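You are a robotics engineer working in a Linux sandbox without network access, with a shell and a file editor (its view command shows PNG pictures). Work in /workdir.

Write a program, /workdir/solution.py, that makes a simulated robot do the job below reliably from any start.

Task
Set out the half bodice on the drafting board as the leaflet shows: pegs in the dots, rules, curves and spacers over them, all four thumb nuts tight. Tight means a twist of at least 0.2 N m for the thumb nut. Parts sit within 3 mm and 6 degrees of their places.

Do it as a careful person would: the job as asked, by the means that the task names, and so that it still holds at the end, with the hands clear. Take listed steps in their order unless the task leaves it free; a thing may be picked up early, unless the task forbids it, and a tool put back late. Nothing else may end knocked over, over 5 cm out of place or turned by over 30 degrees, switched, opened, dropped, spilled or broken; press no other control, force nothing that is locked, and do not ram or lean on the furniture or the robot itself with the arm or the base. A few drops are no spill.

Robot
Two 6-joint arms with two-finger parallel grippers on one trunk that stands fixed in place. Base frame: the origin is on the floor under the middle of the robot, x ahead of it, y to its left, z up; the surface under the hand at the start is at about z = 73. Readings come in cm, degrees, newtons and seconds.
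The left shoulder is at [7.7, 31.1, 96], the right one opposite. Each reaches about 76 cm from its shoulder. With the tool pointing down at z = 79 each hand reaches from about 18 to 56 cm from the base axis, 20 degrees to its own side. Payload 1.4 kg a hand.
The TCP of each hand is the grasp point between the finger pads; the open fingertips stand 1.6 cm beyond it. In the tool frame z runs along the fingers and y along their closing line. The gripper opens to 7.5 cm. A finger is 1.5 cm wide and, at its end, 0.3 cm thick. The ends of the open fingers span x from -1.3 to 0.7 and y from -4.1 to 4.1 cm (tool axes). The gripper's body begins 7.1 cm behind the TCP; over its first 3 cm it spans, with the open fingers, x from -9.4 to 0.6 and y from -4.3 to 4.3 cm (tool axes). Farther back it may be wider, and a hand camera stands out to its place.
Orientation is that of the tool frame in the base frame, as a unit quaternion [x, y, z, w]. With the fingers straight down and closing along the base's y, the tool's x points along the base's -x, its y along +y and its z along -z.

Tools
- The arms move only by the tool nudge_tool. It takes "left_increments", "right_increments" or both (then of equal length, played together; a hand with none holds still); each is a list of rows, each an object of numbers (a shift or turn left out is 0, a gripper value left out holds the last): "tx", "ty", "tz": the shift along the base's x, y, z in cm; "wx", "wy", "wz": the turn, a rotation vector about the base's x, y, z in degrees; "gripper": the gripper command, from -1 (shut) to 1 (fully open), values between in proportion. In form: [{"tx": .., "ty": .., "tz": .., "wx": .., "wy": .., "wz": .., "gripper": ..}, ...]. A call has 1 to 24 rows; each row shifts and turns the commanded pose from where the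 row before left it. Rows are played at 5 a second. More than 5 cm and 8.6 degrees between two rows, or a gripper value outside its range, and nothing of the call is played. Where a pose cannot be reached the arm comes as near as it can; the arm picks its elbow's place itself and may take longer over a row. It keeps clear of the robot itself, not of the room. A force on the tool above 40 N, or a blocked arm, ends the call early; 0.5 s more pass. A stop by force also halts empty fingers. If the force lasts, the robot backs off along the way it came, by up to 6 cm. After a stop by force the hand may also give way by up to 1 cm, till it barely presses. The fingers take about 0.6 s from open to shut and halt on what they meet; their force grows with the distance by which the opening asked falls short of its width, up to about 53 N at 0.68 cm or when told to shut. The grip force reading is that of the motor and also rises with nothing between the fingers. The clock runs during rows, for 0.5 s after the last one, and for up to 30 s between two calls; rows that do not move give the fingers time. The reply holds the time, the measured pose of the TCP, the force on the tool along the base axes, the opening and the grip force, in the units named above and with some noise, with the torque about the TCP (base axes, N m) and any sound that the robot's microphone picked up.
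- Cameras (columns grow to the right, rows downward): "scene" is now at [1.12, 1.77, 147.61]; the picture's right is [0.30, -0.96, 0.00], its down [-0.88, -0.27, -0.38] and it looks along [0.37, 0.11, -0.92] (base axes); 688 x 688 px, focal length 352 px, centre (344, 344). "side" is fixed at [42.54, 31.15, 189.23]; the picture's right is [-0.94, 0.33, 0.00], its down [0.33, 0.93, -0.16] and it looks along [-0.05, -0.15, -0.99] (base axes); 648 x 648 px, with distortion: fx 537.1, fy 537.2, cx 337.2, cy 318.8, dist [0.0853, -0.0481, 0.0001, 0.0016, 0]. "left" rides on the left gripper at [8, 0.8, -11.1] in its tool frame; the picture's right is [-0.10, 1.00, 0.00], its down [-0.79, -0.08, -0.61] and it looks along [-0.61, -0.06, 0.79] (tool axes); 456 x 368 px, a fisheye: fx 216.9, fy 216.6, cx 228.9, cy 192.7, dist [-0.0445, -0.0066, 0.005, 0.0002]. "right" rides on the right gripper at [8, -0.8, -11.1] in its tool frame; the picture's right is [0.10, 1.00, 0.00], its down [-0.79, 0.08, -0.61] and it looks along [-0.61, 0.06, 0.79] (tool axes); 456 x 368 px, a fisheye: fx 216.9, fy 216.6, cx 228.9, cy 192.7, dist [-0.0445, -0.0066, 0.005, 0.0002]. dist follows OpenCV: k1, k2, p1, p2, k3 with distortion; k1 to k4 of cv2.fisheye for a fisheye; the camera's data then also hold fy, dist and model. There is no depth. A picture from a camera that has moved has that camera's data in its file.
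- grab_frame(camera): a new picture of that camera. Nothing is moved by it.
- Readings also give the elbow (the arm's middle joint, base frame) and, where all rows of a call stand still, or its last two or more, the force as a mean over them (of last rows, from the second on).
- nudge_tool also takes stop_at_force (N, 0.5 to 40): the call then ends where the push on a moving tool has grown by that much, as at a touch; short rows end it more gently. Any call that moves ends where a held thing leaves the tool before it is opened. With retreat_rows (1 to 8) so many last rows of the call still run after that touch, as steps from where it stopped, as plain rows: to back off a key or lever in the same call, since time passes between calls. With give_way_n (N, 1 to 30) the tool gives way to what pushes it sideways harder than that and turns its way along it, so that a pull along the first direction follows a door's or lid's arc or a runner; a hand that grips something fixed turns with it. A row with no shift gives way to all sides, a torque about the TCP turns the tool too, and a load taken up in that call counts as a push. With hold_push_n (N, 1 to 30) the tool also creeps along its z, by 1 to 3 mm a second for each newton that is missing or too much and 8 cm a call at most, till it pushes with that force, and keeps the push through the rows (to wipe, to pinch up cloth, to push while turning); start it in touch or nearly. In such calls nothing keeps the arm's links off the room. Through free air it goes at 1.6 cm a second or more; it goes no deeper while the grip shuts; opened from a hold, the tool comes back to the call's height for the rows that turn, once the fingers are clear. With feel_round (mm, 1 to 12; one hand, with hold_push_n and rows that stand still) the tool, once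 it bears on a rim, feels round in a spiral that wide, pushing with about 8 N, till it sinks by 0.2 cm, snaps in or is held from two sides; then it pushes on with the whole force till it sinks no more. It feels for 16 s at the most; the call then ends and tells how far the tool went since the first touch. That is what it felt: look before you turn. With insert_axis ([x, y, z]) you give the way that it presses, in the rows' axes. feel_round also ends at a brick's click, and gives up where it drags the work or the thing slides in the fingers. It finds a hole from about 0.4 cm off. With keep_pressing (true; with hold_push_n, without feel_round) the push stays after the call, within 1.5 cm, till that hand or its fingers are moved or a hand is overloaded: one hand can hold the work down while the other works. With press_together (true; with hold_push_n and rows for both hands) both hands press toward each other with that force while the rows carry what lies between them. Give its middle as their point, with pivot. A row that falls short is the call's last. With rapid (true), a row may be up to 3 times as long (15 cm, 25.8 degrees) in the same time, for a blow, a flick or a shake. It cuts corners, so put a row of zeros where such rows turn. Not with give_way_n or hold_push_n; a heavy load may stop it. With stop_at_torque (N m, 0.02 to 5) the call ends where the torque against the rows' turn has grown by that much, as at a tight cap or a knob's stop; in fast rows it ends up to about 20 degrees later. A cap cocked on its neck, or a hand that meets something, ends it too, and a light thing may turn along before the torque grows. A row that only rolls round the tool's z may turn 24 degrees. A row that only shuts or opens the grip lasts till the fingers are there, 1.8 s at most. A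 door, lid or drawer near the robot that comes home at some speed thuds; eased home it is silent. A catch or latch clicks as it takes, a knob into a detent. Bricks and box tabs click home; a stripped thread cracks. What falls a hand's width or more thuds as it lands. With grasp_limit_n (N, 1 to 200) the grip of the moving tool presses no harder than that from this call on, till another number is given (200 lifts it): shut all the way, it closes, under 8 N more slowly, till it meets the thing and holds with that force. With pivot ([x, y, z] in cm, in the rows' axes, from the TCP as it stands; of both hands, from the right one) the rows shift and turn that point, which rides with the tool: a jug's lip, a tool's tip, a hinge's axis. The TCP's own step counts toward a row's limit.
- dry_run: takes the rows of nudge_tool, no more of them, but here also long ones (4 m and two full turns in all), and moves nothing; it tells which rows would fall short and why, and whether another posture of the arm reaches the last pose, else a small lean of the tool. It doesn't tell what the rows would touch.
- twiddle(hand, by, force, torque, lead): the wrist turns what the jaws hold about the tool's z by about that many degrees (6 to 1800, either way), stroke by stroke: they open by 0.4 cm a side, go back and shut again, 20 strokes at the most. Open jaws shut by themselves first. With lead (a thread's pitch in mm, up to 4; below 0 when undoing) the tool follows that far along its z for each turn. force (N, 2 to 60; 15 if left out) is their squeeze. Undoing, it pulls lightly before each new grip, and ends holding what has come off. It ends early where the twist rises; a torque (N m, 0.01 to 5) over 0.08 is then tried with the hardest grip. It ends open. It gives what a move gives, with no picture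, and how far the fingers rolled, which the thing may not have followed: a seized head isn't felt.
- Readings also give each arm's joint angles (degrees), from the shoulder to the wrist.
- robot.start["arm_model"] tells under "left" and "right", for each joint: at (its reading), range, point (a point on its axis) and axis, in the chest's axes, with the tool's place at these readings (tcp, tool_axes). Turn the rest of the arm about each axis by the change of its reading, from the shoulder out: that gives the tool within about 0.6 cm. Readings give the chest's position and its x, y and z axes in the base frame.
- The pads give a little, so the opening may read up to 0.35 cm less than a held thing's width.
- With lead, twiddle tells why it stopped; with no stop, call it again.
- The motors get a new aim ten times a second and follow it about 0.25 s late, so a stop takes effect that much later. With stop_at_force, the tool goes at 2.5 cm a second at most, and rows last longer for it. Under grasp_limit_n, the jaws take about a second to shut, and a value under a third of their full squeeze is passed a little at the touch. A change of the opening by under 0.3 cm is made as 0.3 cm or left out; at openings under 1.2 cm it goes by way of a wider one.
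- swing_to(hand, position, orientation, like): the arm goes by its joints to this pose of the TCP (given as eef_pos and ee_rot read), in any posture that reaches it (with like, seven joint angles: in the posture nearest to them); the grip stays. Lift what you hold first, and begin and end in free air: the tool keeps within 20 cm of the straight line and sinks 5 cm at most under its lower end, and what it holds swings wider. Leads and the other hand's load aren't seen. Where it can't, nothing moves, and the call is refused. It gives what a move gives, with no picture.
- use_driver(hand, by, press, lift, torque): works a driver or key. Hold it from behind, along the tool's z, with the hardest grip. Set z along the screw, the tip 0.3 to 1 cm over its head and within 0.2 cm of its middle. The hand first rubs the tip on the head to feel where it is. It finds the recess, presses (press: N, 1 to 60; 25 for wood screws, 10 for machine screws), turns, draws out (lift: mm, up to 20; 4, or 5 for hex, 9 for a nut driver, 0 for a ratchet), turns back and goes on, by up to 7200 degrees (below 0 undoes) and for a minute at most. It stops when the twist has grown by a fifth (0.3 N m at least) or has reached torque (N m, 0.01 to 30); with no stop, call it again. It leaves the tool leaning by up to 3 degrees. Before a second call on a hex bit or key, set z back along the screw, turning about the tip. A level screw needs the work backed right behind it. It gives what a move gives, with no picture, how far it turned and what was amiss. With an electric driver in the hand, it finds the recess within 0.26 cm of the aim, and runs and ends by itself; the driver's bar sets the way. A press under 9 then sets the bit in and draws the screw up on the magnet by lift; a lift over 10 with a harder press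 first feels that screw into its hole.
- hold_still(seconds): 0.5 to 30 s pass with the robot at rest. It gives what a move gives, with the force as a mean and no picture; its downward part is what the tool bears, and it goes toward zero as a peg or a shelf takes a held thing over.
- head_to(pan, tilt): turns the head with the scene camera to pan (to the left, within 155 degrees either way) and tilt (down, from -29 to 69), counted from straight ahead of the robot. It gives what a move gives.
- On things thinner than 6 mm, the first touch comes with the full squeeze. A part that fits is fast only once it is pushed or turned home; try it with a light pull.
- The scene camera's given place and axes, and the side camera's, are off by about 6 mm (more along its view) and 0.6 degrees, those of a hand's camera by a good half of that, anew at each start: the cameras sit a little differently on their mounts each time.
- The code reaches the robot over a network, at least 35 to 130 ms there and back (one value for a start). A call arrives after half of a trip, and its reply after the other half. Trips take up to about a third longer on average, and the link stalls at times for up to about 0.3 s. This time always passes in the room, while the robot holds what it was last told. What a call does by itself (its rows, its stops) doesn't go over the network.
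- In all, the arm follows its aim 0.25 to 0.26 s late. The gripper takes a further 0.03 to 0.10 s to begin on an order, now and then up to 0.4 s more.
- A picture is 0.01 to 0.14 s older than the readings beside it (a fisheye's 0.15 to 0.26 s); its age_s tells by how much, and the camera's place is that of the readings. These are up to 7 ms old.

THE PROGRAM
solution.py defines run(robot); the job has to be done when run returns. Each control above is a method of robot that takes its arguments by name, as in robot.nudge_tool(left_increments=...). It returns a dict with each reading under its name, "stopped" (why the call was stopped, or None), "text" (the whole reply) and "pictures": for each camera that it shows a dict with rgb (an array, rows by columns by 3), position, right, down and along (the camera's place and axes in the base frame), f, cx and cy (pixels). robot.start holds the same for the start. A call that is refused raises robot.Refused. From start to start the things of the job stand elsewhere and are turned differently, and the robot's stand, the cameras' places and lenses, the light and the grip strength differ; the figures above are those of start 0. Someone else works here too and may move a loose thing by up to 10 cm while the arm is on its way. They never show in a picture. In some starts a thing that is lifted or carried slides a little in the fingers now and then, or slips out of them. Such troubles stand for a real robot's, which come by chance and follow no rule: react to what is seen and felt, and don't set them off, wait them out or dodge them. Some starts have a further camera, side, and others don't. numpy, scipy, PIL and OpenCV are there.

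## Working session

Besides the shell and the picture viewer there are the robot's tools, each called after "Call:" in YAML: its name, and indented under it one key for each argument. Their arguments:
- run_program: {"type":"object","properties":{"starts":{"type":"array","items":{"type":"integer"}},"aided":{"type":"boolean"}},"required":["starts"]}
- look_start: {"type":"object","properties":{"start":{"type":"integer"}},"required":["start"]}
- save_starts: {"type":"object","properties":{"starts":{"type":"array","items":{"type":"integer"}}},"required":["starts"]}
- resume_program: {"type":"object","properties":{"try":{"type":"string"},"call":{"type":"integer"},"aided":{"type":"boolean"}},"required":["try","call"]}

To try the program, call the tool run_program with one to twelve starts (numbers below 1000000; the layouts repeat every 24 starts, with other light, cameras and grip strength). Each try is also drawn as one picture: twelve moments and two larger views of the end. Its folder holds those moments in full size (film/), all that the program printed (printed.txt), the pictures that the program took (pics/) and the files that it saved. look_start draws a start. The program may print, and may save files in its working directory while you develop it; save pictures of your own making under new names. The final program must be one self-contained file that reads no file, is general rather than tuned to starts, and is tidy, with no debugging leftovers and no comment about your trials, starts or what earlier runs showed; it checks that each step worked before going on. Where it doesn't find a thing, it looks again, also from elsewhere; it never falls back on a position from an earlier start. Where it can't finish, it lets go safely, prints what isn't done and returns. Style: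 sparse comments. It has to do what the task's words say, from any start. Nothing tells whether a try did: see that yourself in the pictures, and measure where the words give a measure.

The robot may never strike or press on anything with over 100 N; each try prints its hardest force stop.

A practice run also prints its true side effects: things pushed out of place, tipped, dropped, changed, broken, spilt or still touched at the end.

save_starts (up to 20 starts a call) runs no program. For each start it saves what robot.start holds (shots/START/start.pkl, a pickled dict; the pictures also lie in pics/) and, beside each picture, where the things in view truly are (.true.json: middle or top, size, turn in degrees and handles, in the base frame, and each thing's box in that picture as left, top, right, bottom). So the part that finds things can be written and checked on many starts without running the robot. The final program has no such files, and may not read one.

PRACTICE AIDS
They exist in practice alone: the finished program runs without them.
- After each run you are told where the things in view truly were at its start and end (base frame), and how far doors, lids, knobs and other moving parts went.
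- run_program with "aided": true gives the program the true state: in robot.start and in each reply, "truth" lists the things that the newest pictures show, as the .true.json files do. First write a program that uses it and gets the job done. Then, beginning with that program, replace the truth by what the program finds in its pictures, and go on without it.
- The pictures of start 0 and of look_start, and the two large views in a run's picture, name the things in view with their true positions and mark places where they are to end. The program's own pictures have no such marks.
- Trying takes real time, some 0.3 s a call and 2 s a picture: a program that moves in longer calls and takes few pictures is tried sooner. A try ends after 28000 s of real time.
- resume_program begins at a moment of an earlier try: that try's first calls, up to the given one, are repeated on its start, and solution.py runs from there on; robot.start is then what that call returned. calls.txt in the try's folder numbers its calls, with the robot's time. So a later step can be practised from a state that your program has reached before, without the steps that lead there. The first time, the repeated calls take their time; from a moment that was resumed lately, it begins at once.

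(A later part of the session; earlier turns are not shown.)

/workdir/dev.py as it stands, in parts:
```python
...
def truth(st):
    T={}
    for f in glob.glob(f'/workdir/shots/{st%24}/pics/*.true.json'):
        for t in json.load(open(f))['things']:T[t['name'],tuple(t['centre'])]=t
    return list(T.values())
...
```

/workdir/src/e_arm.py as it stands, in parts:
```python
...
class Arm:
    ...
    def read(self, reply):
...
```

```bash
cd /workdir && for s in 48 51 57; do echo == $s; grep -n "PLAN thumb.*nape\|PLAN.*nut" runs/034_start$s/notes.txt | head -5; grep -E "stock|TROUBLE|PLAN (th|the th)|sight.*nut" runs/034_start$s/notes.txt | tail -45 | cut -c1-210; done | head -120
```

```text
== 48
446:c773 t1354 w2076 PLAN the thumb nut at the waist point right seat 2.35 tilt 0.00 [23. 57. 75. 49. -3.  1.] [ 37.  61.  58.  63.  -3. -30.]
497:c861 t1570 w3235 PLAN the thumb nut at the side point left seat 5.74 tilt 0.00 [ -16.   65.   58.   58.   -2. -104.] [-58.  34. 108.  39.  -1. -82.]
596:c983 t1860 w4870 PLAN the thumb nut at the nape point right relay 8.49 tilt 28.00 [26. 60. 71. 23.  0.  4.] [ 58.  41. 101.  11.  -3.  -1.]
606:c1009 t1910 w4922 PLAN the thumb nut at the nape point left seat 1.48 tilt 0.00 [-41.  36. 109.  36.  -1.   3.] [ 16.  30. 112.  39.  -2. -26.]
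655:c1086 t2118 w5749 PLAN the thumb nut at the under point right drag 23.48 tilt 50.00 [18. 71. 58.  3. -4. 22.] [ 19.  53.  96. -18.  -4.  22.]
c1165 t2259 w5838 sight #1165 nut 0.84 46 moved [1.63 0.14] -0.00
c1168 t2262 w5840 sight #1168 nut 0.84 46 moved [-0.31 -0.29] 0.00
c1171 t2265 w5842 sight #1171 nut 0.96 53 moved [-0.96 -0.47] 0.00
c1174 t2268 w5844 sight #1174 nut 0.96 53 moved [ 0.48 -0.11] 0.00
c1184 t2285 w5856 sight #1184 nut 0.00 0 moved [0. 0.] 0.00
c1184 t2285 w5856 TROUBLE the nut is not where it was
c1188 t2294 w5862 stock [('nut', array([68.45, -5.17, 73.  ]))]
c1188 t2294 w5862 PLAN the thumb nut at the under point right drag 24.05 tilt 50.00 [16. 73. 59. -1. -7. 70.] [ 13.  57.  95. -20.  -9.  67.]
c1192 t2304 w5867 sight #1192 nut 0.96 53 moved [ 2.5  -1.56] -0.00
c1194 t2307 w5869 sight #1194 nut 0.85 47 moved [ 1.51 -0.36] 0.00
c1197 t2310 w5871 sight #1197 nut 0.89 47 moved [0.36 0.18] 0.00
c1208 t2328 w5883 sight #1208 nut 0.00 0 moved [0. 0.] 0.00
c1208 t2328 w5883 TROUBLE the nut is not where it was
c1212 t2337 w5888 stock [('nut', array([67.54, -6.57, 73.  ]))]
c1212 t2337 w5888 PLAN the thumb nut at the under point right drag 23.63 tilt 50.00 [18. 71. 57.  3. -4. 22.] [ 20.  53.  95. -17.  -3.  22.]
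c1216 t2348 w5894 sight #1216 nut 0.27 15 moved [ 7.75 -0.14] -0.00
c1216 t2348 w5894 sight #1216 nut 0.35 19 moved [ 2.3  -1.89] 0.00
c1216 t2348 w5894 TROUBLE the nut is not where it was
c1220 t2357 w5900 stock [('nut', array([22.88, 78.05, 73.  ]))]
c1220 t2357 w5900 PLAN the thumb nut at the under point left seat 8.01 tilt 10.00 [  78.   62.   65.   51.    7. -100.] [-31.  13. 141.  32.   7. -56.]
c1224 t2365 w5905 sight #1224 nut 0.00 0 moved [0. 0.] 0.00
c1224 t2365 w5905 TROUBLE the nut is not where it was
c1228 t2373 w5910 stock [('nut', array([67.53, -6.57, 73.  ]))]
c1228 t2373 w5910 PLAN the thumb nut at the under point right drag 23.62 tilt 50.00 [18. 71. 57.  3. -4. 22.] [ 20.  53.  95. -17.  -3.  22.]
c1232 t2383 w5916 sight #1232 nut 0.29 16 moved [8.22 0.2 ] -0.00
c1232 t2383 w5916 sight #1232 nut 0.38 21 moved [ 1.62 -1.92] -0.00
c1232 t2383 w5916 TROUBLE the nut is not where it was
c1236 t2393 w5922 stock [('nut', array([67.59, -6.55, 73.  ]))]
c1236 t2393 w5922 PLAN the thumb nut at the under point right drag 23.65 tilt 50.00 [18. 71. 57.  3. -4. 22.] [ 20.  53.  95. -17.  -3.  22.]
c1240 t2404 w5928 sight #1240 nut 0.36 20 moved [ 7.   -0.37] -0.00
c1240 t2404 w5928 sight #1240 nut 0.25 14 moved [ 1.68 -1.98] 0.00
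c1240 t2404 w5928 TROUBLE the nut is not where it was
c1244 t2413 w5934 stock [('nut', array([22.57, 78.03, 73.  ]))]
c1244 t2413 w5934 PLAN the thumb nut at the under point left seat 7.99 tilt 10.00 [  79.   62.   65.   51.    7. -100.] [-31.  13. 141.  32.   7. -56.]
c1248 t2421 w5938 sight #1248 nut 0.00 0 moved [0. 0.] 0.00
c1248 t2421 w5938 TROUBLE the nut is not where it was
c1252 t2429 w5943 stock [('nut', None)]
c1256 t2440 w5948 PLAN the thumb nut at the under point left seat 13.99 tilt 10.00 [-57.  34. 114.  38.   7. -55.] [-31.  13. 141.  32.   7. -56.]
c1260 t2448 w5953 sight #1260 nut 0.00 0 moved [0. 0.] 0.00
c1260 t2448 w5953 TROUBLE the nut is not where it was
c1264 t2461 w5960 stock [('nut', None)]
c1268 t2472 w5965 PLAN the thumb nut at the under point left seat 12.75 tilt 10.00 [-57.  35. 114.  38.   7. -55.] [-31.  13. 141.  32.   7. -56.]
c1272 t2480 w5970 sight #1272 nut 0.00 0 moved [0. 0.] 0.00
c1272 t2480 w5970 TROUBLE the nut is not where it was
    if not NT[1:] and (time.time()-W0>WALL or NT[0]>=TROUBLES): NT.append(1);raise Enough()
== 51
450:c818 t1433 w2170 PLAN the thumb nut at the waist point right seat 5.95 tilt 0.00 [  22.   70.   48.   65.    0. -103.] [ 32.  61.  58.  65.   0. -23.]
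495:c878 t1612 w3006 PLAN the thumb nut at the side point left seat 6.98 tilt 0.00 [ -23.   70.   49.   63.    0. -112.] [-60.  46.  86.  49.   1. -58.]
611:c1048 t1959 w4923 PLAN the thumb nut at the nape point right relay 8.34 tilt 20.00 [-4. 65. 59. 39. -1.  1.] [ 58.  37. 106.  20.  -4.  -6.]
621:c1074 t2010 w4975 PLAN the thumb nut at the nape point left seat 1.48 tilt 0.00 [-50.  36. 108.  37.   1.   2.] [  9.  30. 113.  39.  -1. -25.]
675:c1161 t2237 w5896 PLAN the thumb nut at the under point right drag 24.03 tilt 56.00 [11. 73. 60. -6. -3. 53.] [  7.  58.  94. -25.  -7.  50.]
c1216 t2339 w5959 sight #1216 nut 0.35 19 moved [-2.79 -2.58] -0.00
c1216 t2339 w5959 sight #1216 nut 0.42 23 moved [-1.95 -2.2 ] -0.00
c1216 t2339 w5959 TROUBLE the nut is not where it was
c1220 t2349 w5965 stock [('nut', array([ 70.16, -13.92,  73.  ]))]
c1220 t2349 w5965 PLAN the thumb nut at the under point right relay 16.08 tilt 48.00 [15. 77. 45. 13.  4.  8.] [ 58.  49.  97. -12.  -0.   5.]
c1224 t2359 w5970 sight #1224 nut 0.42 23 moved [-4.41 -3.75] -0.00
c1224 t2359 w5970 sight #1224 nut 0.47 26 moved [-1.88 -2.39] -0.00
c1224 t2359 w5970 TROUBLE the nut is not where it was
c1228 t2368 w5976 stock [('nut', array([ 14.12, -51.63,  73.  ]))]
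c1228 t2368 w5976 PLAN the thumb nut at the under point right seat 3.87 tilt 0.00 [-63.  27. 134.  22.   1. -18.] [66. 53. 69. 60.  0. 40.]
c1231 t2373 w5979 sight #1231 nut 0.24 13 moved [-16.51  31.25] 0.00
c1231 t2373 w5979 sight #1231 nut 0.00 0 moved [0. 0.] 0.00
c1231 t2373 w5979 TROUBLE the nut is not where it was
c1234 t2378 w5982 stock [('nut', array([40.62, 73.12, 73.  ]))]
c1234 t2378 w5982 PLAN the thumb nut at the under point left seat 10.72 tilt 10.00 [  58.   73.   44.   60.    8. -111.] [-37.  19. 133.  34.   9. -63.]
c1238 t2387 w5987 sight #1238 nut 0.00 0 moved [0. 0.] 0.00
c1238 t2387 w5987 TROUBLE the nut is not where it was
c1243 t2396 w5992 stock [('nut', array([ 70.17, -13.92,  73.  ]))]
c1243 t2396 w5992 PLAN the thumb nut at the under point right relay 16.09 tilt 48.00 [15. 77. 45. 13.  4.  8.] [ 58.  49.  97. -12.  -0.   5.]
c1247 t2406 w5997 sight #1247 nut 0.35 19 moved [-4.42 -3.22] -0.00
c1247 t2406 w5997 sight #1247 nut 0.33 18 moved [-2.1 -2.4] -0.00
c1247 t2406 w5997 TROUBLE the nut is not where it was
c1251 t2416 w6003 stock [('nut', array([ 14.12, -51.62,  73.  ]))]
c1251 t2416 w6003 PLAN the thumb nut at the under point right seat 3.87 tilt 0.00 [-63.  27. 134.  22.   1. -18.] [66. 53. 69. 60.  0. 40.]
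c1254 t2421 w6006 sight #1254 nut 0.22 12 moved [-16.38  31.44] -0.00
c1254 t2421 w6006 sight #1254 nut 0.00 0 moved [0. 0.] 0.00
c1254 t2421 w6006 TROUBLE the nut is not where it was
c1257 t2426 w6009 stock [('nut', array([41.49, 72.56, 73.  ]))]
c1257 t2426 w6009 PLAN the thumb nut at the under point left relay 10.93 tilt 28.00 [50. 61. 68. 24. -1.  2.] [-51.  32. 118.   3.   0.   1.]
c1260 t2432 w6013 sight #1260 nut 0.00 0 moved [0. 0.] 0.00
c1260 t2432 w6013 TROUBLE the nut is not where it was
c1263 t2437 w6016 stock [('nut', array([ 70.18, -13.92,  73.  ]))]
c1263 t2437 w6017 PLAN the thumb nut at the under point right relay 16.10 tilt 48.00 [15. 77. 45. 13.  4.  8.] [ 58.  49.  97. -12.  -0.   5.]
c1267 t2447 w6022 sight #1267 nut 0.35 19 moved [-2.49 -2.58] -0.00
c1267 t2447 w6022 sight #1267 nut 0.38 21 moved [-1.59 -2.25] 0.00
c1267 t2447 w6022 TROUBLE the nut is not where it was
c1271 t2457 w6027 stock [('nut', array([ 81.95, -21.7 ,  73.  ]))]
c1271 t2457 w6028 TROUBLE nothing for the thumb nut at the under point is in sight and in reach
c1272 t2457 w6029 stock [('nut', None)]
c1299 t2510 w6057 PLAN the thumb nut at the under point right seat 6.78 tilt 0.00 [ -45.   69.   52.   63.    1. -100.] [66. 53. 69. 60.  0. 40.]
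c1303 t2518 w6061 sight #1303 nut 0.31 17 moved [ -7.2  -21.96] 0.00
c1303 t2518 w6061 sight #1303 nut 0.35 19 moved [25.58 37.86] 0.00
c1303 t2518 w6061 sight #1303 nut 0.00 0 moved [0. 0.] 0.00
c1303 t2518 w6061 TROUBLE the nut is not where it was
    if not NT[1:] and (time.time()-W0>WALL or NT[0]>=TROUBLES): NT.append(1);raise Enough()
== 57
480:c819 t1371 w2057 PLAN the thumb nut at the waist point right seat 3.25 tilt 10.00 [12. 45. 97. 25.  0. -3.] [ 29.  54.  68.  45.  -3. -23.]
525:c882 t1563 w2975 PLAN the thumb nut at the side point right seat 1.60 tilt 0.00 [ 20.  62.  63.  51.   2. -15.] [ 52.  29. 115.  32.   2. -19.]
619:c1062 t1905 w4280 PLAN the thumb nut at the nape point right relay 7.83 tilt 20.00 [ 9. 60. 68. 29.  1.  3.] [ 56.  37. 104.  15.   0.   1.]
631:c1090 t1948 w4347 PLAN the thumb nut at the nape point left seat 1.57 tilt 0.00 [-45.  44.  94.  45.  -2.  -2.] [  6.  38. 100.  46.  -3. -25.]
687:c1165 t2142 w5276 PLAN the thumb nut at the under point right relay 9.93 tilt 35.00 [14. 66. 60. 15.  4.  8.] [58. 48. 89.  4. -0.  3.]
c1190 t2187 w5329 PLAN the thumb nut at the under point left seat 1.77 tilt 0.00 [-26.  41. 100.  42.  -3.  -4.] [-41.  26. 119.  38.  -2. -36.]
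c1197 t2208 w5343 sight #1197 nut 0.98 54 moved [0.82 0.7 ] -61.43
c1199 t2210 w5345 sight #1199 nut 0.91 50 moved [ 0.59 -0.15] 0.00
c1226 t2257 w5445 TROUBLE the nut is not on its stud
c1231 t2269 w5460 stock [('nut', array([18.23, 67.67, 73.  ]))]
c1231 t2269 w5460 PLAN the thumb nut at the under point left seat 1.84 tilt 0.00 [70. 52. 85. 46. -4.  3.] [-41.  26. 119.  38.  -2. -36.]
c1234 t2274 w5463 sight #1234 nut 0.09 5 moved [-1.94 -0.69] 0.00
c1234 t2274 w5463 TROUBLE the nut is not where it was
c1238 t2280 w5467 stock [('nut', array([18.06, 66.42, 73.  ]))]
c1238 t2280 w5467 PLAN the thumb nut at the under point left seat 1.82 tilt 0.00 [69. 49. 90. 44. -4.  3.] [-41.  26. 119.  38.  -2. -36.]
c1241 t2285 w5470 sight #1241 nut 0.09 5 moved [-3.49  0.36] -0.00
c1241 t2285 w5470 TROUBLE the nut is not where it was
```

```bash
cd /workdir && cat vn.py | head -40; python3 - <<'E'
exec(open('dev.py').read())
for st in (48,51,57,50):
    print(st,[(t['name'],t['centre']) for t in truth(st) if 'nut' in t['name'] or 'spacer' in t['name']])
E
```

```text
# view notes: vn.py run [filter] -> v/a.png
from dev import *
SH={**{n:s for n,(s,_) in PARTS.items()},'peg':PEG,'nut':NUT,'spacer':SPACER}
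def pics(run):
    G=pickle.load(open(f"runs/{run}/notes.pkl","rb"))[0];F=sorted(glob.glob(f'runs/{run}/pics/*.png'),key=lambda f:int(os.path.basename(f).split('_')[0]))
    return dict(zip(G,F[-len(G):]))
def show(run,nums,k=2,crop=None,plain=False):
    N=pickle.load(open(f'runs/{run}/notes.pkl','rb'))[1];P=pics(run);ims=[]
    for n in nums:
        if nums and n not in nums: continue
        p=Picture(loadpic(P[n]));im=canvas(p,k);im*=230/np.percentile(im,98)
        for tag,m,place,op,name,T in N:
            if m!=n or T is None or plain: continue
            p.place=place
            if name is None: dots(im,p.pixel(apply(T,np.vstack([LINES[0],DOT_RIMS[0]]))),k,(0,255,0),1 if k>2 else 0)
            else: dots(im,p.pixel(apply(T,SH[name].silhouette(apply(inv(T),place[:3,3]))[0])),k,(255,0,0),1)
        if crop: im=im[crop[1]*k:crop[3]*k,crop[0]*k:crop[2]*k].copy()
        ims.append(label(im,str(n)))
    return ims
OFF=0
if __name__=='__main__':
    import argparse;a=argparse.ArgumentParser();a.add_argument('run');a.add_argument('nums',type=int,nargs='*');a.add_argument('-k',type=int,default=2);a.add_argument('-c',type=int,nargs=4);a.add_argument('-n',type=int,default=2);a.add_argument('-o',type=int,default=0);a.add_argument('-p',action='store_true');a=a.parse_args();OFF=a.o
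    save('v/a.png',tile(show(a.run,a.nums,a.k,a.c,a.p),a.n))
48 [('black spacer', [56.1, 1.0, 73.4]), ('black spacer', [58.7, -17.0, 73.4])]
51 [('black spacer', [52.9, 47.1, 73.4]), ('black spacer', [51.9, -4.9, 73.4])]
57 [('black spacer', [56.3, 14.1, 73.4]), ('black spacer', [56.8, -10.5, 73.4])]
50 [('black spacer', [58.6, 17.0, 73.4]), ('black spacer', [56.0, 10.4, 73.4]), ('black spacer', [59.0, 2.5, 73.4])]
```

```bash
cd /workdir && sed -n '655,700p' runs/034_start48/notes.txt | cut -c1-200; sed -n '675,700p' runs/034_start51/notes.txt | cut -c1-200; python3 vn.py 034_start48 1174 1184 1208 1216 -k 2 -n 2
```

```text
c1086 t2118 w5749 PLAN the thumb nut at the under point right drag 23.48 tilt 50.00 [18. 71. 58.  3. -4. 22.] [ 19.  53.  96. -18.  -4.  22.]
c1091 t2133 w5758 sight #1091 nut 0.93 51 moved [ 2.05 -0.66] -0.00
c1093 t2136 w5759 sight #1093 nut 0.69 38 moved [2.77 0.09] -0.00
c1094 t2138 w5760 land [0.31 0.21 3.13]
c1098 t2143 w5765 drag -0.50 [-8.83 -1.76  0.  ] [ 3.15  1.52 -5.2 ]
c1100 t2149 w5769 dragged [ 1.14 -0.07 -1.12] [7.9, 1.4, -3.2]
c1103 t2152 w5772 sight #1103 nut 0.00 0 moved [0. 0.] 0.00
c1103 t2152 w5772 TROUBLE the nut is not where it was
c1103 t2152 w5772 CHECKPOINT
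c1108 t2163 w5778 follow [(np.float64(1.0), 109)] [np.float64(0.10125964714866859)]
c1108 t2163 w5779 stock [('nut', array([67.3 , -7.56, 73.  ]))]
c1108 t2163 w5779 PLAN the thumb nut at the under point right drag 22.96 tilt 50.00 [18. 69. 60.  1. -4. 22.] [ 19.  52.  97. -18.  -4.  22.]
c1112 t2173 w5785 sight #1112 nut 0.95 52 moved [ 2.67 -0.76] -0.00
c1114 t2176 w5787 sight #1114 nut 0.65 36 moved [2.26 0.53] -0.00
c1117 t2179 w5789 sight #1117 nut 0.67 37 moved [-0.13  0.06] 0.00
c1120 t2182 w5791 sight #1120 nut 0.65 36 moved [-0.51 -0.36] 0.00
c1123 t2185 w5793 sight #1123 nut 0.53 23 moved [1.11 0.13] 0.00
c1123 t2185 w5793 TROUBLE the nut is not where it was
c1123 t2185 w5793 CHECKPOINT
c1128 t2196 w5799 follow [(np.float64(1.0), 109)] [np.float64(0.09891609150895841)]
c1128 t2196 w5800 stock [('nut', array([67.28, -7.58, 73.  ]))]
c1128 t2196 w5800 PLAN the thumb nut at the under point right drag 22.93 tilt 50.00 [18. 69. 60.  1. -4. 22.] [ 19.  52.  97. -18.  -4.  22.]
c1132 t2206 w5806 sight #1132 nut 0.93 51 moved [ 2.59 -0.52] -0.00
c1134 t2209 w5807 sight #1134 nut 0.69 38 moved [1.96 0.33] -0.00
c1137 t2212 w5809 sight #1137 nut 0.67 34 moved [ 1.15 -0.1 ] -0.00
c1140 t2215 w5811 sight #1140 nut 0.64 35 moved [-1.76  0.08] -0.00
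c1143 t2218 w5813 sight #1143 nut 0.65 36 moved [ 1.43 -0.15] 0.00
c1144 t2220 w5814 land [-1.38 -2.22 -1.42]
c1146 t2223 w5816 land [-1.43 -1.96 -2.06]
c1149 t2227 w5818 drag -0.16 [-8.83 -1.76  0.  ] [ 5.76  0.46 -1.82]
c1151 t2233 w5822 dragged [ 0.97 -0.28 -1.19] [7.4, 1.3, -3.7]
c1154 t2236 w5824 sight #1154 nut 0.00 0 moved [0. 0.] 0.00
c1154 t2236 w5824 TROUBLE the nut is not where it was
c1154 t2236 w5824 CHECKPOINT
c1159 t2247 w5830 follow [(np.float64(1.0), 109)] [np.float64(0.1021186200013751)]
c1159 t2247 w5830 stock [('nut', array([67.99, -6.67, 73.  ]))]
c1159 t2247 w5831 PLAN the thumb nut at the under point right drag 23.75 tilt 50.00 [16. 71. 59.  1. -6. 45.] [ 13.  55.  95. -18.  -8.  43.]
c1163 t2257 w5836 sight #1163 nut 0.87 48 moved [ 2.77 -1.14] -0.00
c1165 t2259 w5838 sight #1165 nut 0.84 46 moved [1.63 0.14] -0.00
c1168 t2262 w5840 sight #1168 nut 0.84 46 moved [-0.31 -0.29] 0.00
c1171 t2265 w5842 sight #1171 nut 0.96 53 moved [-0.96 -0.47] 0.00
c1174 t2268 w5844 sight #1174 nut 0.96 53 moved [ 0.48 -0.11] 0.00
c1175 t2270 w5845 land [ 1.26 -1.06  2.4 ]
c1179 t2276 w5850 drag -0.35 [-7.48 -5.    0.  ] [ 4.35  1.31 -3.65]
c1181 t2282 w5854 dragged [ 0.95  0.16 -1.11] [7.7, 2.8, -4.3]
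c1184 t2285 w5856 sight #1184 nut 0.00 0 moved [0. 0.] 0.00
c1161 t2237 w5896 PLAN the thumb nut at the under point right drag 24.03 tilt 56.00 [11. 73. 60. -6. -3. 53.] [  7.  58.  94. -25.  -7.  50.]
c1167 t2252 w5905 sight #1167 nut 0.85 47 moved [-2.04 -1.03] -0.00
c1169 t2255 w5906 sight #1169 nut 0.75 41 moved [-1.9   1.24] 0.00
c1172 t2258 w5908 sight #1172 nut 0.67 37 moved [-0.91  0.01] -0.00
c1175 t2261 w5910 sight #1175 nut 0.71 39 moved [-0.03  0.25] -0.00
c1176 t2263 w5911 land [ 0.82 -1.99  2.21]
c1180 t2269 w5915 drag -0.71 [-7.48 -5.    0.  ] [ 3.56 -1.7  -7.37]
c1182 t2275 w5919 dragged [ 0.6  -0.3  -1.58] [7.3, 2.3, -4.1]
c1185 t2278 w5921 sight #1185 nut 0.00 0 moved [0. 0.] 0.00
c1185 t2278 w5921 TROUBLE the nut is not where it was
c1185 t2278 w5921 CHECKPOINT
c1189 t2287 w5927 follow [(np.float64(0.9924812030075187), 132)] [np.float64(0.11454757762282597)]
c1189 t2287 w5927 stock [('nut', array([ 71.22, -12.69,  73.  ]))]
c1189 t2287 w5927 PLAN the thumb nut at the under point right drag 24.12 tilt 56.00 [11. 73. 59. -6. -3. 53.] [  7.  58.  94. -24.  -7.  50.]
c1193 t2297 w5933 sight #1193 nut 0.76 42 moved [-3.32 -2.38] 0.00
c1195 t2300 w5934 sight #1195 nut 0.62 34 moved [-2.96  0.17] 0.00
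c1198 t2303 w5936 sight #1198 nut 0.65 36 moved [0.36 0.44] 0.00
c1199 t2305 w5937 land [ 2.05 -0.85  2.48]
c1203 t2310 w5942 drag -0.67 [-7.48 -5.    0.  ] [ 6.31 -0.15 -7.1 ]
c1205 t2316 w5946 dragged [ 0.87 -0.03 -1.59] [7.4, 2.0, -4.7]
c1208 t2320 w5948 sight #1208 nut 0.00 0 moved [0. 0.] 0.00
c1208 t2320 w5948 TROUBLE the nut is not where it was
c1208 t2320 w5948 CHECKPOINT
c1212 t2329 w5953 follow [(np.float64(1.0), 133)] [np.float64(0.11620569832113314)]
c1212 t2329 w5954 stock [('nut', array([ 70.18, -13.92,  73.  ]))]
c1212 t2329 w5954 PLAN the thumb nut at the under point right relay 16.10 tilt 48.00 [15. 77. 45. 13.  4.  8.] [ 58.  49.  97. -12.  -0.   5.]
```

View /workdir/v/a.png

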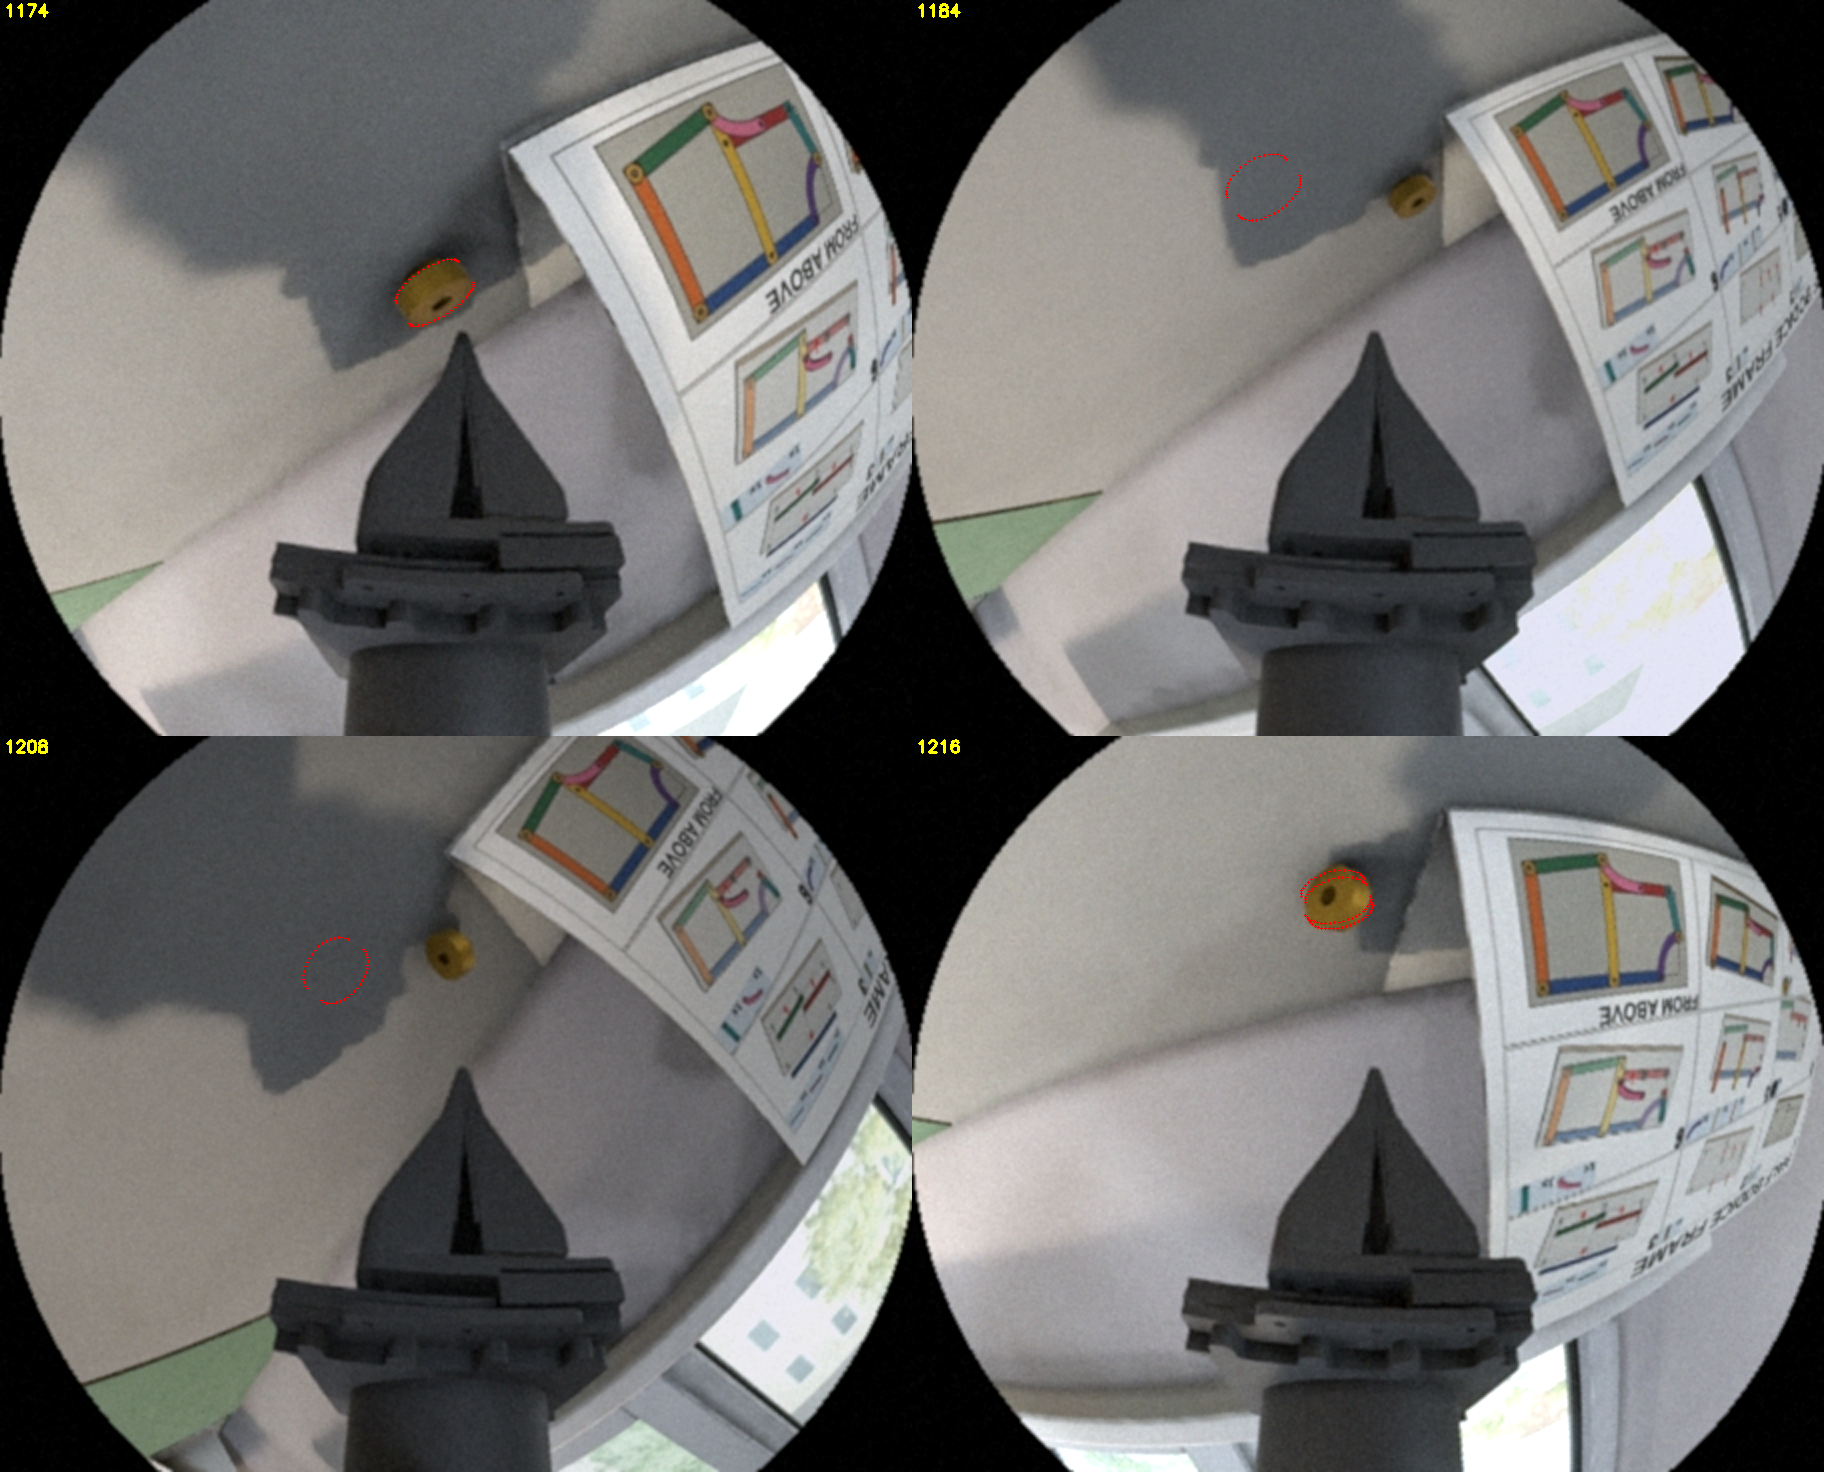

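```bash
cd /workdir && cat src/g_plan.py src/b_kin.py
```

```text
# ---------------------------------------------------------------- choosing grips

TILTS = rad([-20, -10, 0, 10, 20, 28, 35, 42, 48])
NUT_HOLD = 0.55


def hand_over(tilt):
    """The tool's pose with the fingertips on the ground and the pads around the origin."""
    R = pointing(0, tilt)
    middle = R @ (np.interp(deg(tilt), (-22, 0, 45), (TIP_BACK, 0, TIP_FRONT)), 0, TIP_Z)
    lowest = min((R @ (x, 0, TIP_Z))[2] for x in (TIP_FRONT, TIP_BACK))
    return pose(R, (-middle[0], 0, -lowest))


def grips(shape):
    """Tool poses in the part's frame, and what each costs."""
    hands = np.array([hand_over(tilt) for tilt in TILTS])
    costs = (deg(TILTS) / 22) ** 2 + 1.0 * (TILTS < 0)
    if shape.round:
        return lift(RACK_TOP - PEG_IN_RACK if shape is PEG else 0) @ hands, costs
    off_centre = norm(shape.spine, axis=1)
    bend = np.abs(np.gradient(np.unwrap(shape.headings))) / 0.5
    by_hole = norm(shape.spine[:, None] - shape.holes, axis=2).min(1)
    k = np.flatnonzero((off_centre < 7) & (bend < 0.25) & (by_hole > 0.9))[::2]
    ways = [0] if shape.reversible else [0, np.pi]
    spots = np.concatenate([flat(*shape.spine[k].T, shape.headings[k] + way) for way in ways])
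    spot_costs = np.tile((off_centre[k] / 3) ** 2 + 5 * bend[k] + 0.5 * (by_hole[k] < 2), len(ways))
    return (spots[:, None] @ hands).reshape(-1, 4, 4), (spot_costs[:, None] + costs).ravel()


def turns(shape):
    """The turns that leave the part looking the same."""
    return flat(0, 0, 0, rad(np.arange(0, 360, 10 if shape.round else 180 if shape.reversible else 360)))


def gape(shape):
    return shape.width + (1.6 if shape is PEG else 1.0)


def pose_costs(arm, relief, T, opening):
    """What it costs to come straight down to each of the poses T."""
    shape, T = T.shape[:-2], T.reshape(-1, 4, 4)
    costs = np.full(len(T), np.inf)
    k = np.flatnonzero(slack(arm.solve(T, 0)) > -8)
    if len(k):
        q = arm.solve(T[k], 2)
        high = lift(np.maximum(CARRY + 1.6 - T[k, 2, 3], 2)) @ T[k]
        over = arm.solve(high, 2)
        room, straight = np.minimum(slack(q), slack(over)), np.maximum(56 - deg(np.minimum(q, over)[:, 2]), 0) / 8
        k, q, room, straight = (a[room > 0] for a in (k, q, room, straight))
    if len(k):
        costs[k] = relief.crowding(T[k], opening) + 3 / (1 + room / 3) + straight + 0.3 * q[:, 5] ** 2 + 2 * q[:, 4] ** 2
    return costs.reshape(shape)


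def grip_costs(arm, relief, shape, places, G, opening):
    """For each place of the part and each grip: the cost, and the part's pose turned to suit."""
    turned = places[..., None, :, :] @ turns(shape)
    costs = pose_costs(arm, relief, turned[..., None, :, :] @ G, opening)
    return costs.min(-2), np.take_along_axis(turned, costs.argmin(-2)[..., None, None], -3)


def round_nut(seat, yaw, grip, height=NUT_HOLD):
    """The tool's pose round a nut that stands at that height over its seat."""
    return flat(*seat[:3, 3], yaw) @ lift(height) @ grip


def turning_room(arm, relief, seat, grip):
    """The longest row of yaws, clockwise, through which the hand can turn a nut."""
    x, y = seat[:2, 3] - arm.foot[:2]
    yaws = np.arctan2(y, x) + rad(np.arange(100, -101, -5))
    T = round_nut(seat, yaws, grip)
    free = np.isfinite(relief.crowding(T, gape(NUT))) & (off_plate(apply(T, BODY)) > 1.3)
    free &= np.minimum(slack(arm.solve(T)), slack(arm.solve(lift(2) @ T))) > 4
    return max((row[good] for row, good in zip(*(np.split(a, np.flatnonzero(~free)) for a in (yaws, free)))), key=len)


def put_costs(arm, relief, shape, goal, G):
    """The same for the goal. A rule may lean on its pins so that the hand clears the plate; a nut needs room to turn."""
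    if shape is NUT:
        rooms = [turning_room(arm, relief, goal, grip) for grip in G]
        ends = np.array([flat(*goal[:3, 3], yaws[max(len(yaws) // 2 - 6, 0)] if len(yaws) else 0) for yaws in rooms])
        strokes = np.array([40 / len(yaws) if len(yaws) > 6 else np.inf for yaws in rooms])
        return strokes + (deg(TILTS) / 8) ** 2 + pose_costs(arm, relief, ends @ G, gape(NUT)), ends
    leans = np.zeros(1) if shape.round else np.array([0, -4, 4, -7, 7])
    first, axis = shape.holes[0], unit(shape.holes[-1] - shape.holes[0])
    goals = goal @ shift(first) @ pose(rot(np.outer(rad(leans), axis))) @ shift(-first)
    costs, ends = grip_costs(arm, relief, shape, goals, G, shape.width + 0.7)
    costs += (leans[:, None] / 4) ** 2 + (deg(np.arccos(-G[:, 2, 2].clip(-1, 1))) / 22) ** 2
    return costs.min(0), ends[costs.argmin(0), np.arange(len(G))]


class Leg:
    """One move of a part: the arm, the tool's pose in the part's frame, the part's pose at both ends.

    It seats the part, lays it down for a new grip ("relay") or drags it with a fingertip to where it can be gripped.
    """

    def __init__(self, kind, cost, arm, grip, start, end):
        self.kind, self.cost, self.arm, self.grip, self.start, self.end = kind, cost, arm, grip, start, end


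def resting_places(board, relief, shape):
    """Bare spots of the board where a part can be laid down for a new grip."""
    yaws = [0] if shape.round else rad(np.arange(0, 180 if shape.reversible else 360, 22.5))
    x, y, yaw = grid(np.arange(-15, 20, 2.5), np.arange(-6, 10, 2.5), yaws).T
    places = board @ flat(x, y, 0, yaw)
    return places[relief.depth(apply(places, np.vstack([shape.outline[::2], shape.holes])), 3) < 0.1]


def plan(arms, relief, board, thing, goal):
    """The first leg of the cheapest way to bring a thing to goal, directly or by way of the board."""
    shape = thing.shape
    G, own = grips(shape)
    picks = {arm: grip_costs(arm, relief, shape, thing.pose, G, gape(shape)) for arm in arms}
    puts = {arm: put_costs(arm, relief, shape, goal, G) for arm in arms}
    legs = []
    for arm in arms:
        costs = own + picks[arm][0] + puts[arm][0]
        k = costs.argmin()
        legs.append(Leg("seat", costs[k], arm, G[k], picks[arm][1][k], puts[arm][1][k]))
    if shape is not PEG and min(leg.cost for leg in legs) > 8:
        places = resting_places(board, relief, shape)
        onward = np.full(len(places), 60.0)
        for arm in arms:
            costs = own + puts[arm][0]
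            k = promising(costs, G)
            if len(k) and len(places):
                onward = np.minimum(onward, (costs[k] + grip_costs(arm, relief, shape, places, G[k], gape(shape))[0]).min(1))
        keep = np.argsort(onward + 0.1 * norm(places[:, :3, 3] - board[:3, 3], axis=1))[:200]
        for arm in arms:
            costs = own + picks[arm][0]
            k = promising(costs, G)
            if len(k) and len(keep):
                there, ends = grip_costs(arm, relief, shape, places[keep], G[k], gape(shape))
                total = 5 + costs[k] + there + onward[keep, None]
                i, j = np.unravel_index(total.argmin(), total.shape)
                legs.append(Leg("relay", total[i, j], arm, G[k[j]], picks[arm][1][k[j]], ends[i, j]))
    best, ease = min(legs, key=lambda leg: leg.cost), min((own + picks[arm][0]).min() for arm in arms)
    if shape is not PEG and (ease > 9 or np.isinf(best.cost)):
        drag = min(drags(arms, relief, thing), key=lambda leg: leg.cost, default=best)
        if drag.cost < ease + 3 or np.isinf(best.cost):
            best, drag.cost = drag, drag.cost + 20
    return best if np.isfinite(best.cost) else None


def drags(arms, relief, thing):
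    """Ways to drag a thing over free ground, with the shut fingers' lowest corner on its top."""
    shape, start = thing.shape, thing.pose
    ways = np.concatenate([ring(0, length, 16)[0] for length in (3, 6, 9)])
    swept = apply(shift(np.linspace(0.2, 1, 9)[:, None, None] * ways) @ start, shape.outline[::2])
    ways = ways[relief.depth(swept, 1).max(0) < 0.1]
    if not len(ways):
        return
    G, own = grips(shape)
    k = np.argsort(own)[:40]
    onward = np.min([own[k] + grip_costs(arm, relief, shape, shift(ways) @ start, G[k], gape(shape))[0] for arm in arms], (0, 2))
    best = np.argsort(onward + 0.1 * norm(ways, axis=1))[:12]
    ways, onward = ways[best], onward[best]
    yaw, lean, spin = rad(grid(np.arange(-90, 91, 15), (15, 25, 35, 43, 50, 56), np.arange(-75, 76, 25))).T
    top = apply(start, shape.spine[norm(shape.spine, axis=1).argmin()] + shape.height * UP)
    for arm in arms:
        R = pointing(np.arctan2(*(top - arm.foot)[1::-1]) + yaw, lean) @ about(2, spin)
        corners = apply(pose(R), finger_points(0, FINGER[:1]))
        weights = np.exp(-20 * corners[..., 2:])
        T = pose(R, top - (weights * corners).sum(1) / weights.sum(1))
        costs = pose_costs(arm, relief, T, 0) + (deg(lean) / 50) ** 2
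        k = np.argsort(costs)[:30]
        on_the_way = pose_costs(arm, relief, shift(np.array([0.3, 0.65, 1])[:, None, None, None] * ways[:, None]) @ T[k], 0)
        total = (costs[k] + on_the_way.mean(0)) / 2 + onward[:, None]
        i, j = np.unravel_index(total.argmin(), total.shape)
        yield Leg("drag", total[i, j], arm, inv(start) @ T[k[j]], start, shift(ways[i]) @ start)


def promising(costs, G):
    """The cheapest few grips, no two of them much alike."""
    chosen = []
    for k in np.argsort(costs)[:np.isfinite(costs).sum()]:
        if len(chosen) < 8 and all(norm(G[k, :3, 3] - G[j, :3, 3]) / 2 + norm(G[k, :3, :3] - G[j, :3, :3]) * 2.5 > 1 for j in chosen):
            chosen.append(k)
    return np.array(chosen, int)


# ---------------------------------------------------------------- the robot's build
# Joints: heading, shoulder, elbow, wrist pitch, wrist roll, spin.

SHOULDER, UPPER, FORE, WRIST, HAND = np.array(
    [[2.0, 0, 0], [0, 0, 26.4], [-6.0, 0, 24.5], [0, 0, 7.4], [4.46, 0, 16.6]])
LOW, HIGH = rad([-125, -50, 32, -83, -65, -114]), rad([125, 108, 162, 85, 65, 114])
LEAST_BEND = rad(17)
STIFFNESS = np.array([8000, 8000, 8000, 1000, 1000, 1000])  # N cm/rad
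BACKLASH = rad([0.175, 0.08, 0.03, 0.07, 0.09, 0.09])
FRICTION = rad([0.37, 1.1, 0.65, 0.6, 0.6, 0.55]) + BACKLASH
PLATE_X, PLATE_Y, PLATE_Z = 16.4, 41.5, (84.0, 86.2)
TIP_FRONT, TIP_BACK, TIP_Z = 0.65, -0.6, 1.6
# A finger's sections: z, the x of its back edge, its thickness.
FINGER = [(1.6, -0.6, 0.25), (1.0, -1.1, 0.33), (0.3, -1.8, 0.42), (-0.5, -2.5, 0.53), (-1.3, -3.3, 0.65),
          (-2.5, -4.4, 1.1), (-4.2, -6.0, 1.7), (-7.0, -9.4, 2.5)]


def chain(q):
    """Joint axes, joint places and tool pose, from the foot of the arm."""
    R1 = about(2, q[..., 0])
    R2, R3, R4 = (R1 @ about(1, q[..., 1:k].sum(-1)) for k in (2, 3, 4))
    R5 = R4 @ about(0, q[..., 4])
    R6 = R5 @ about(2, q[..., 5])
    p2 = move(R1, SHOULDER)
    p3 = p2 + move(R2, UPPER)
    p4 = p3 + move(R3, FORE)
    p5 = p4 + move(R4, WRIST)
    axes = np.stack([R1[..., 2], R1[..., 1], R1[..., 1], R1[..., 1], R4[..., 0], R5[..., 2]], -2)
    return axes, np.stack([0 * p2, p2, p3, p4, p5, p5], -2), pose(R6, p5 + move(R6, HAND))


def jacobian(q, points):
    """How points given in the tool's frame move with each joint: points x 3 x 6."""
    axes, places, T = chain(q)
    return np.swapaxes(np.cross(axes, apply(T, points)[:, None] - places), 1, 2)


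def unchain(T):
    R = T[..., :3, :3]
    w = T[..., :3, 3] - move(R, HAND)
    heading = np.arctan2(w[..., 1], w[..., 0])
    L = about(2, -heading) @ R
    roll = -np.arcsin(np.clip(L[..., 1, 2], -1, 1))
    pitch = np.arctan2(L[..., 0, 2], L[..., 2, 2]) % (2 * np.pi)
    spin = np.arctan2(L[..., 1, 0], L[..., 1, 1])
    x = np.hypot(w[..., 0], w[..., 1]) - SHOULDER[0] - WRIST[2] * np.sin(pitch)
    z = w[..., 2] - WRIST[2] * np.cos(pitch)
    a, b = norm(UPPER), norm(FORE)
    bend = np.arccos(np.clip((x * x + z * z - a * a - b * b) / (2 * a * b), -1, np.cos(LEAST_BEND)))
    shoulder = np.arctan2(x, z) - np.arctan2(b * np.sin(bend), a + b * np.cos(bend))
    elbow = bend - np.arctan2(FORE[0], FORE[2])
    return np.stack([heading, shoulder, elbow, pitch - shoulder - elbow, roll, spin], -1)


def slack(q):
    """Degrees left to the nearest joint limit."""
    return deg(np.minimum(q - LOW, HIGH - q).min(-1))


def finger_points(opening, sections=FINGER, sides=(-1, 1)):
    return np.array([(x, side * (opening / 2 + y), z) for z, back, thick in sections for side in sides
                     for y in (0, thick) for x in np.linspace(TIP_FRONT, back, 3 if z > -1 else 5)])


def lowest_corner(T, opening):
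    """The height of the lowest corner of the fingertips, for a tool pose."""
    return apply(T, finger_points(opening, FINGER[:1]))[..., 2].min(-1)


def off_plate(X, under=-np.inf):
    """How far each set of points keeps from the plate that the arms stand on."""
    x, y, z = np.moveaxis(X, -1, 0)
    return np.where(z > under, np.max([x - PLATE_X, np.abs(y) - PLATE_Y, z - PLATE_Z[1]], 0), np.inf).min(-1)


def grid(*axes):
    return np.stack(np.meshgrid(*axes, indexing="ij"), -1).reshape(-1, len(axes)).astype(float)


HOUSING = grid(np.linspace(-9.4, 0.6, 5), np.linspace(-4.3, 4.3, 4), (-7.1, -10))
CAMERA = grid((-1.5, 1.5), (-1.5, 1.5), (0, 3)) @ about(1, rad(142.3)).T + (8, 0, -11.1)
BODY = np.vstack([HOUSING, CAMERA, grid((-8, -1), (-3.5, 3.5), (-16, -24)), vec((6, 3.5, 1), 0, (-13, -13.5, -14))])
```

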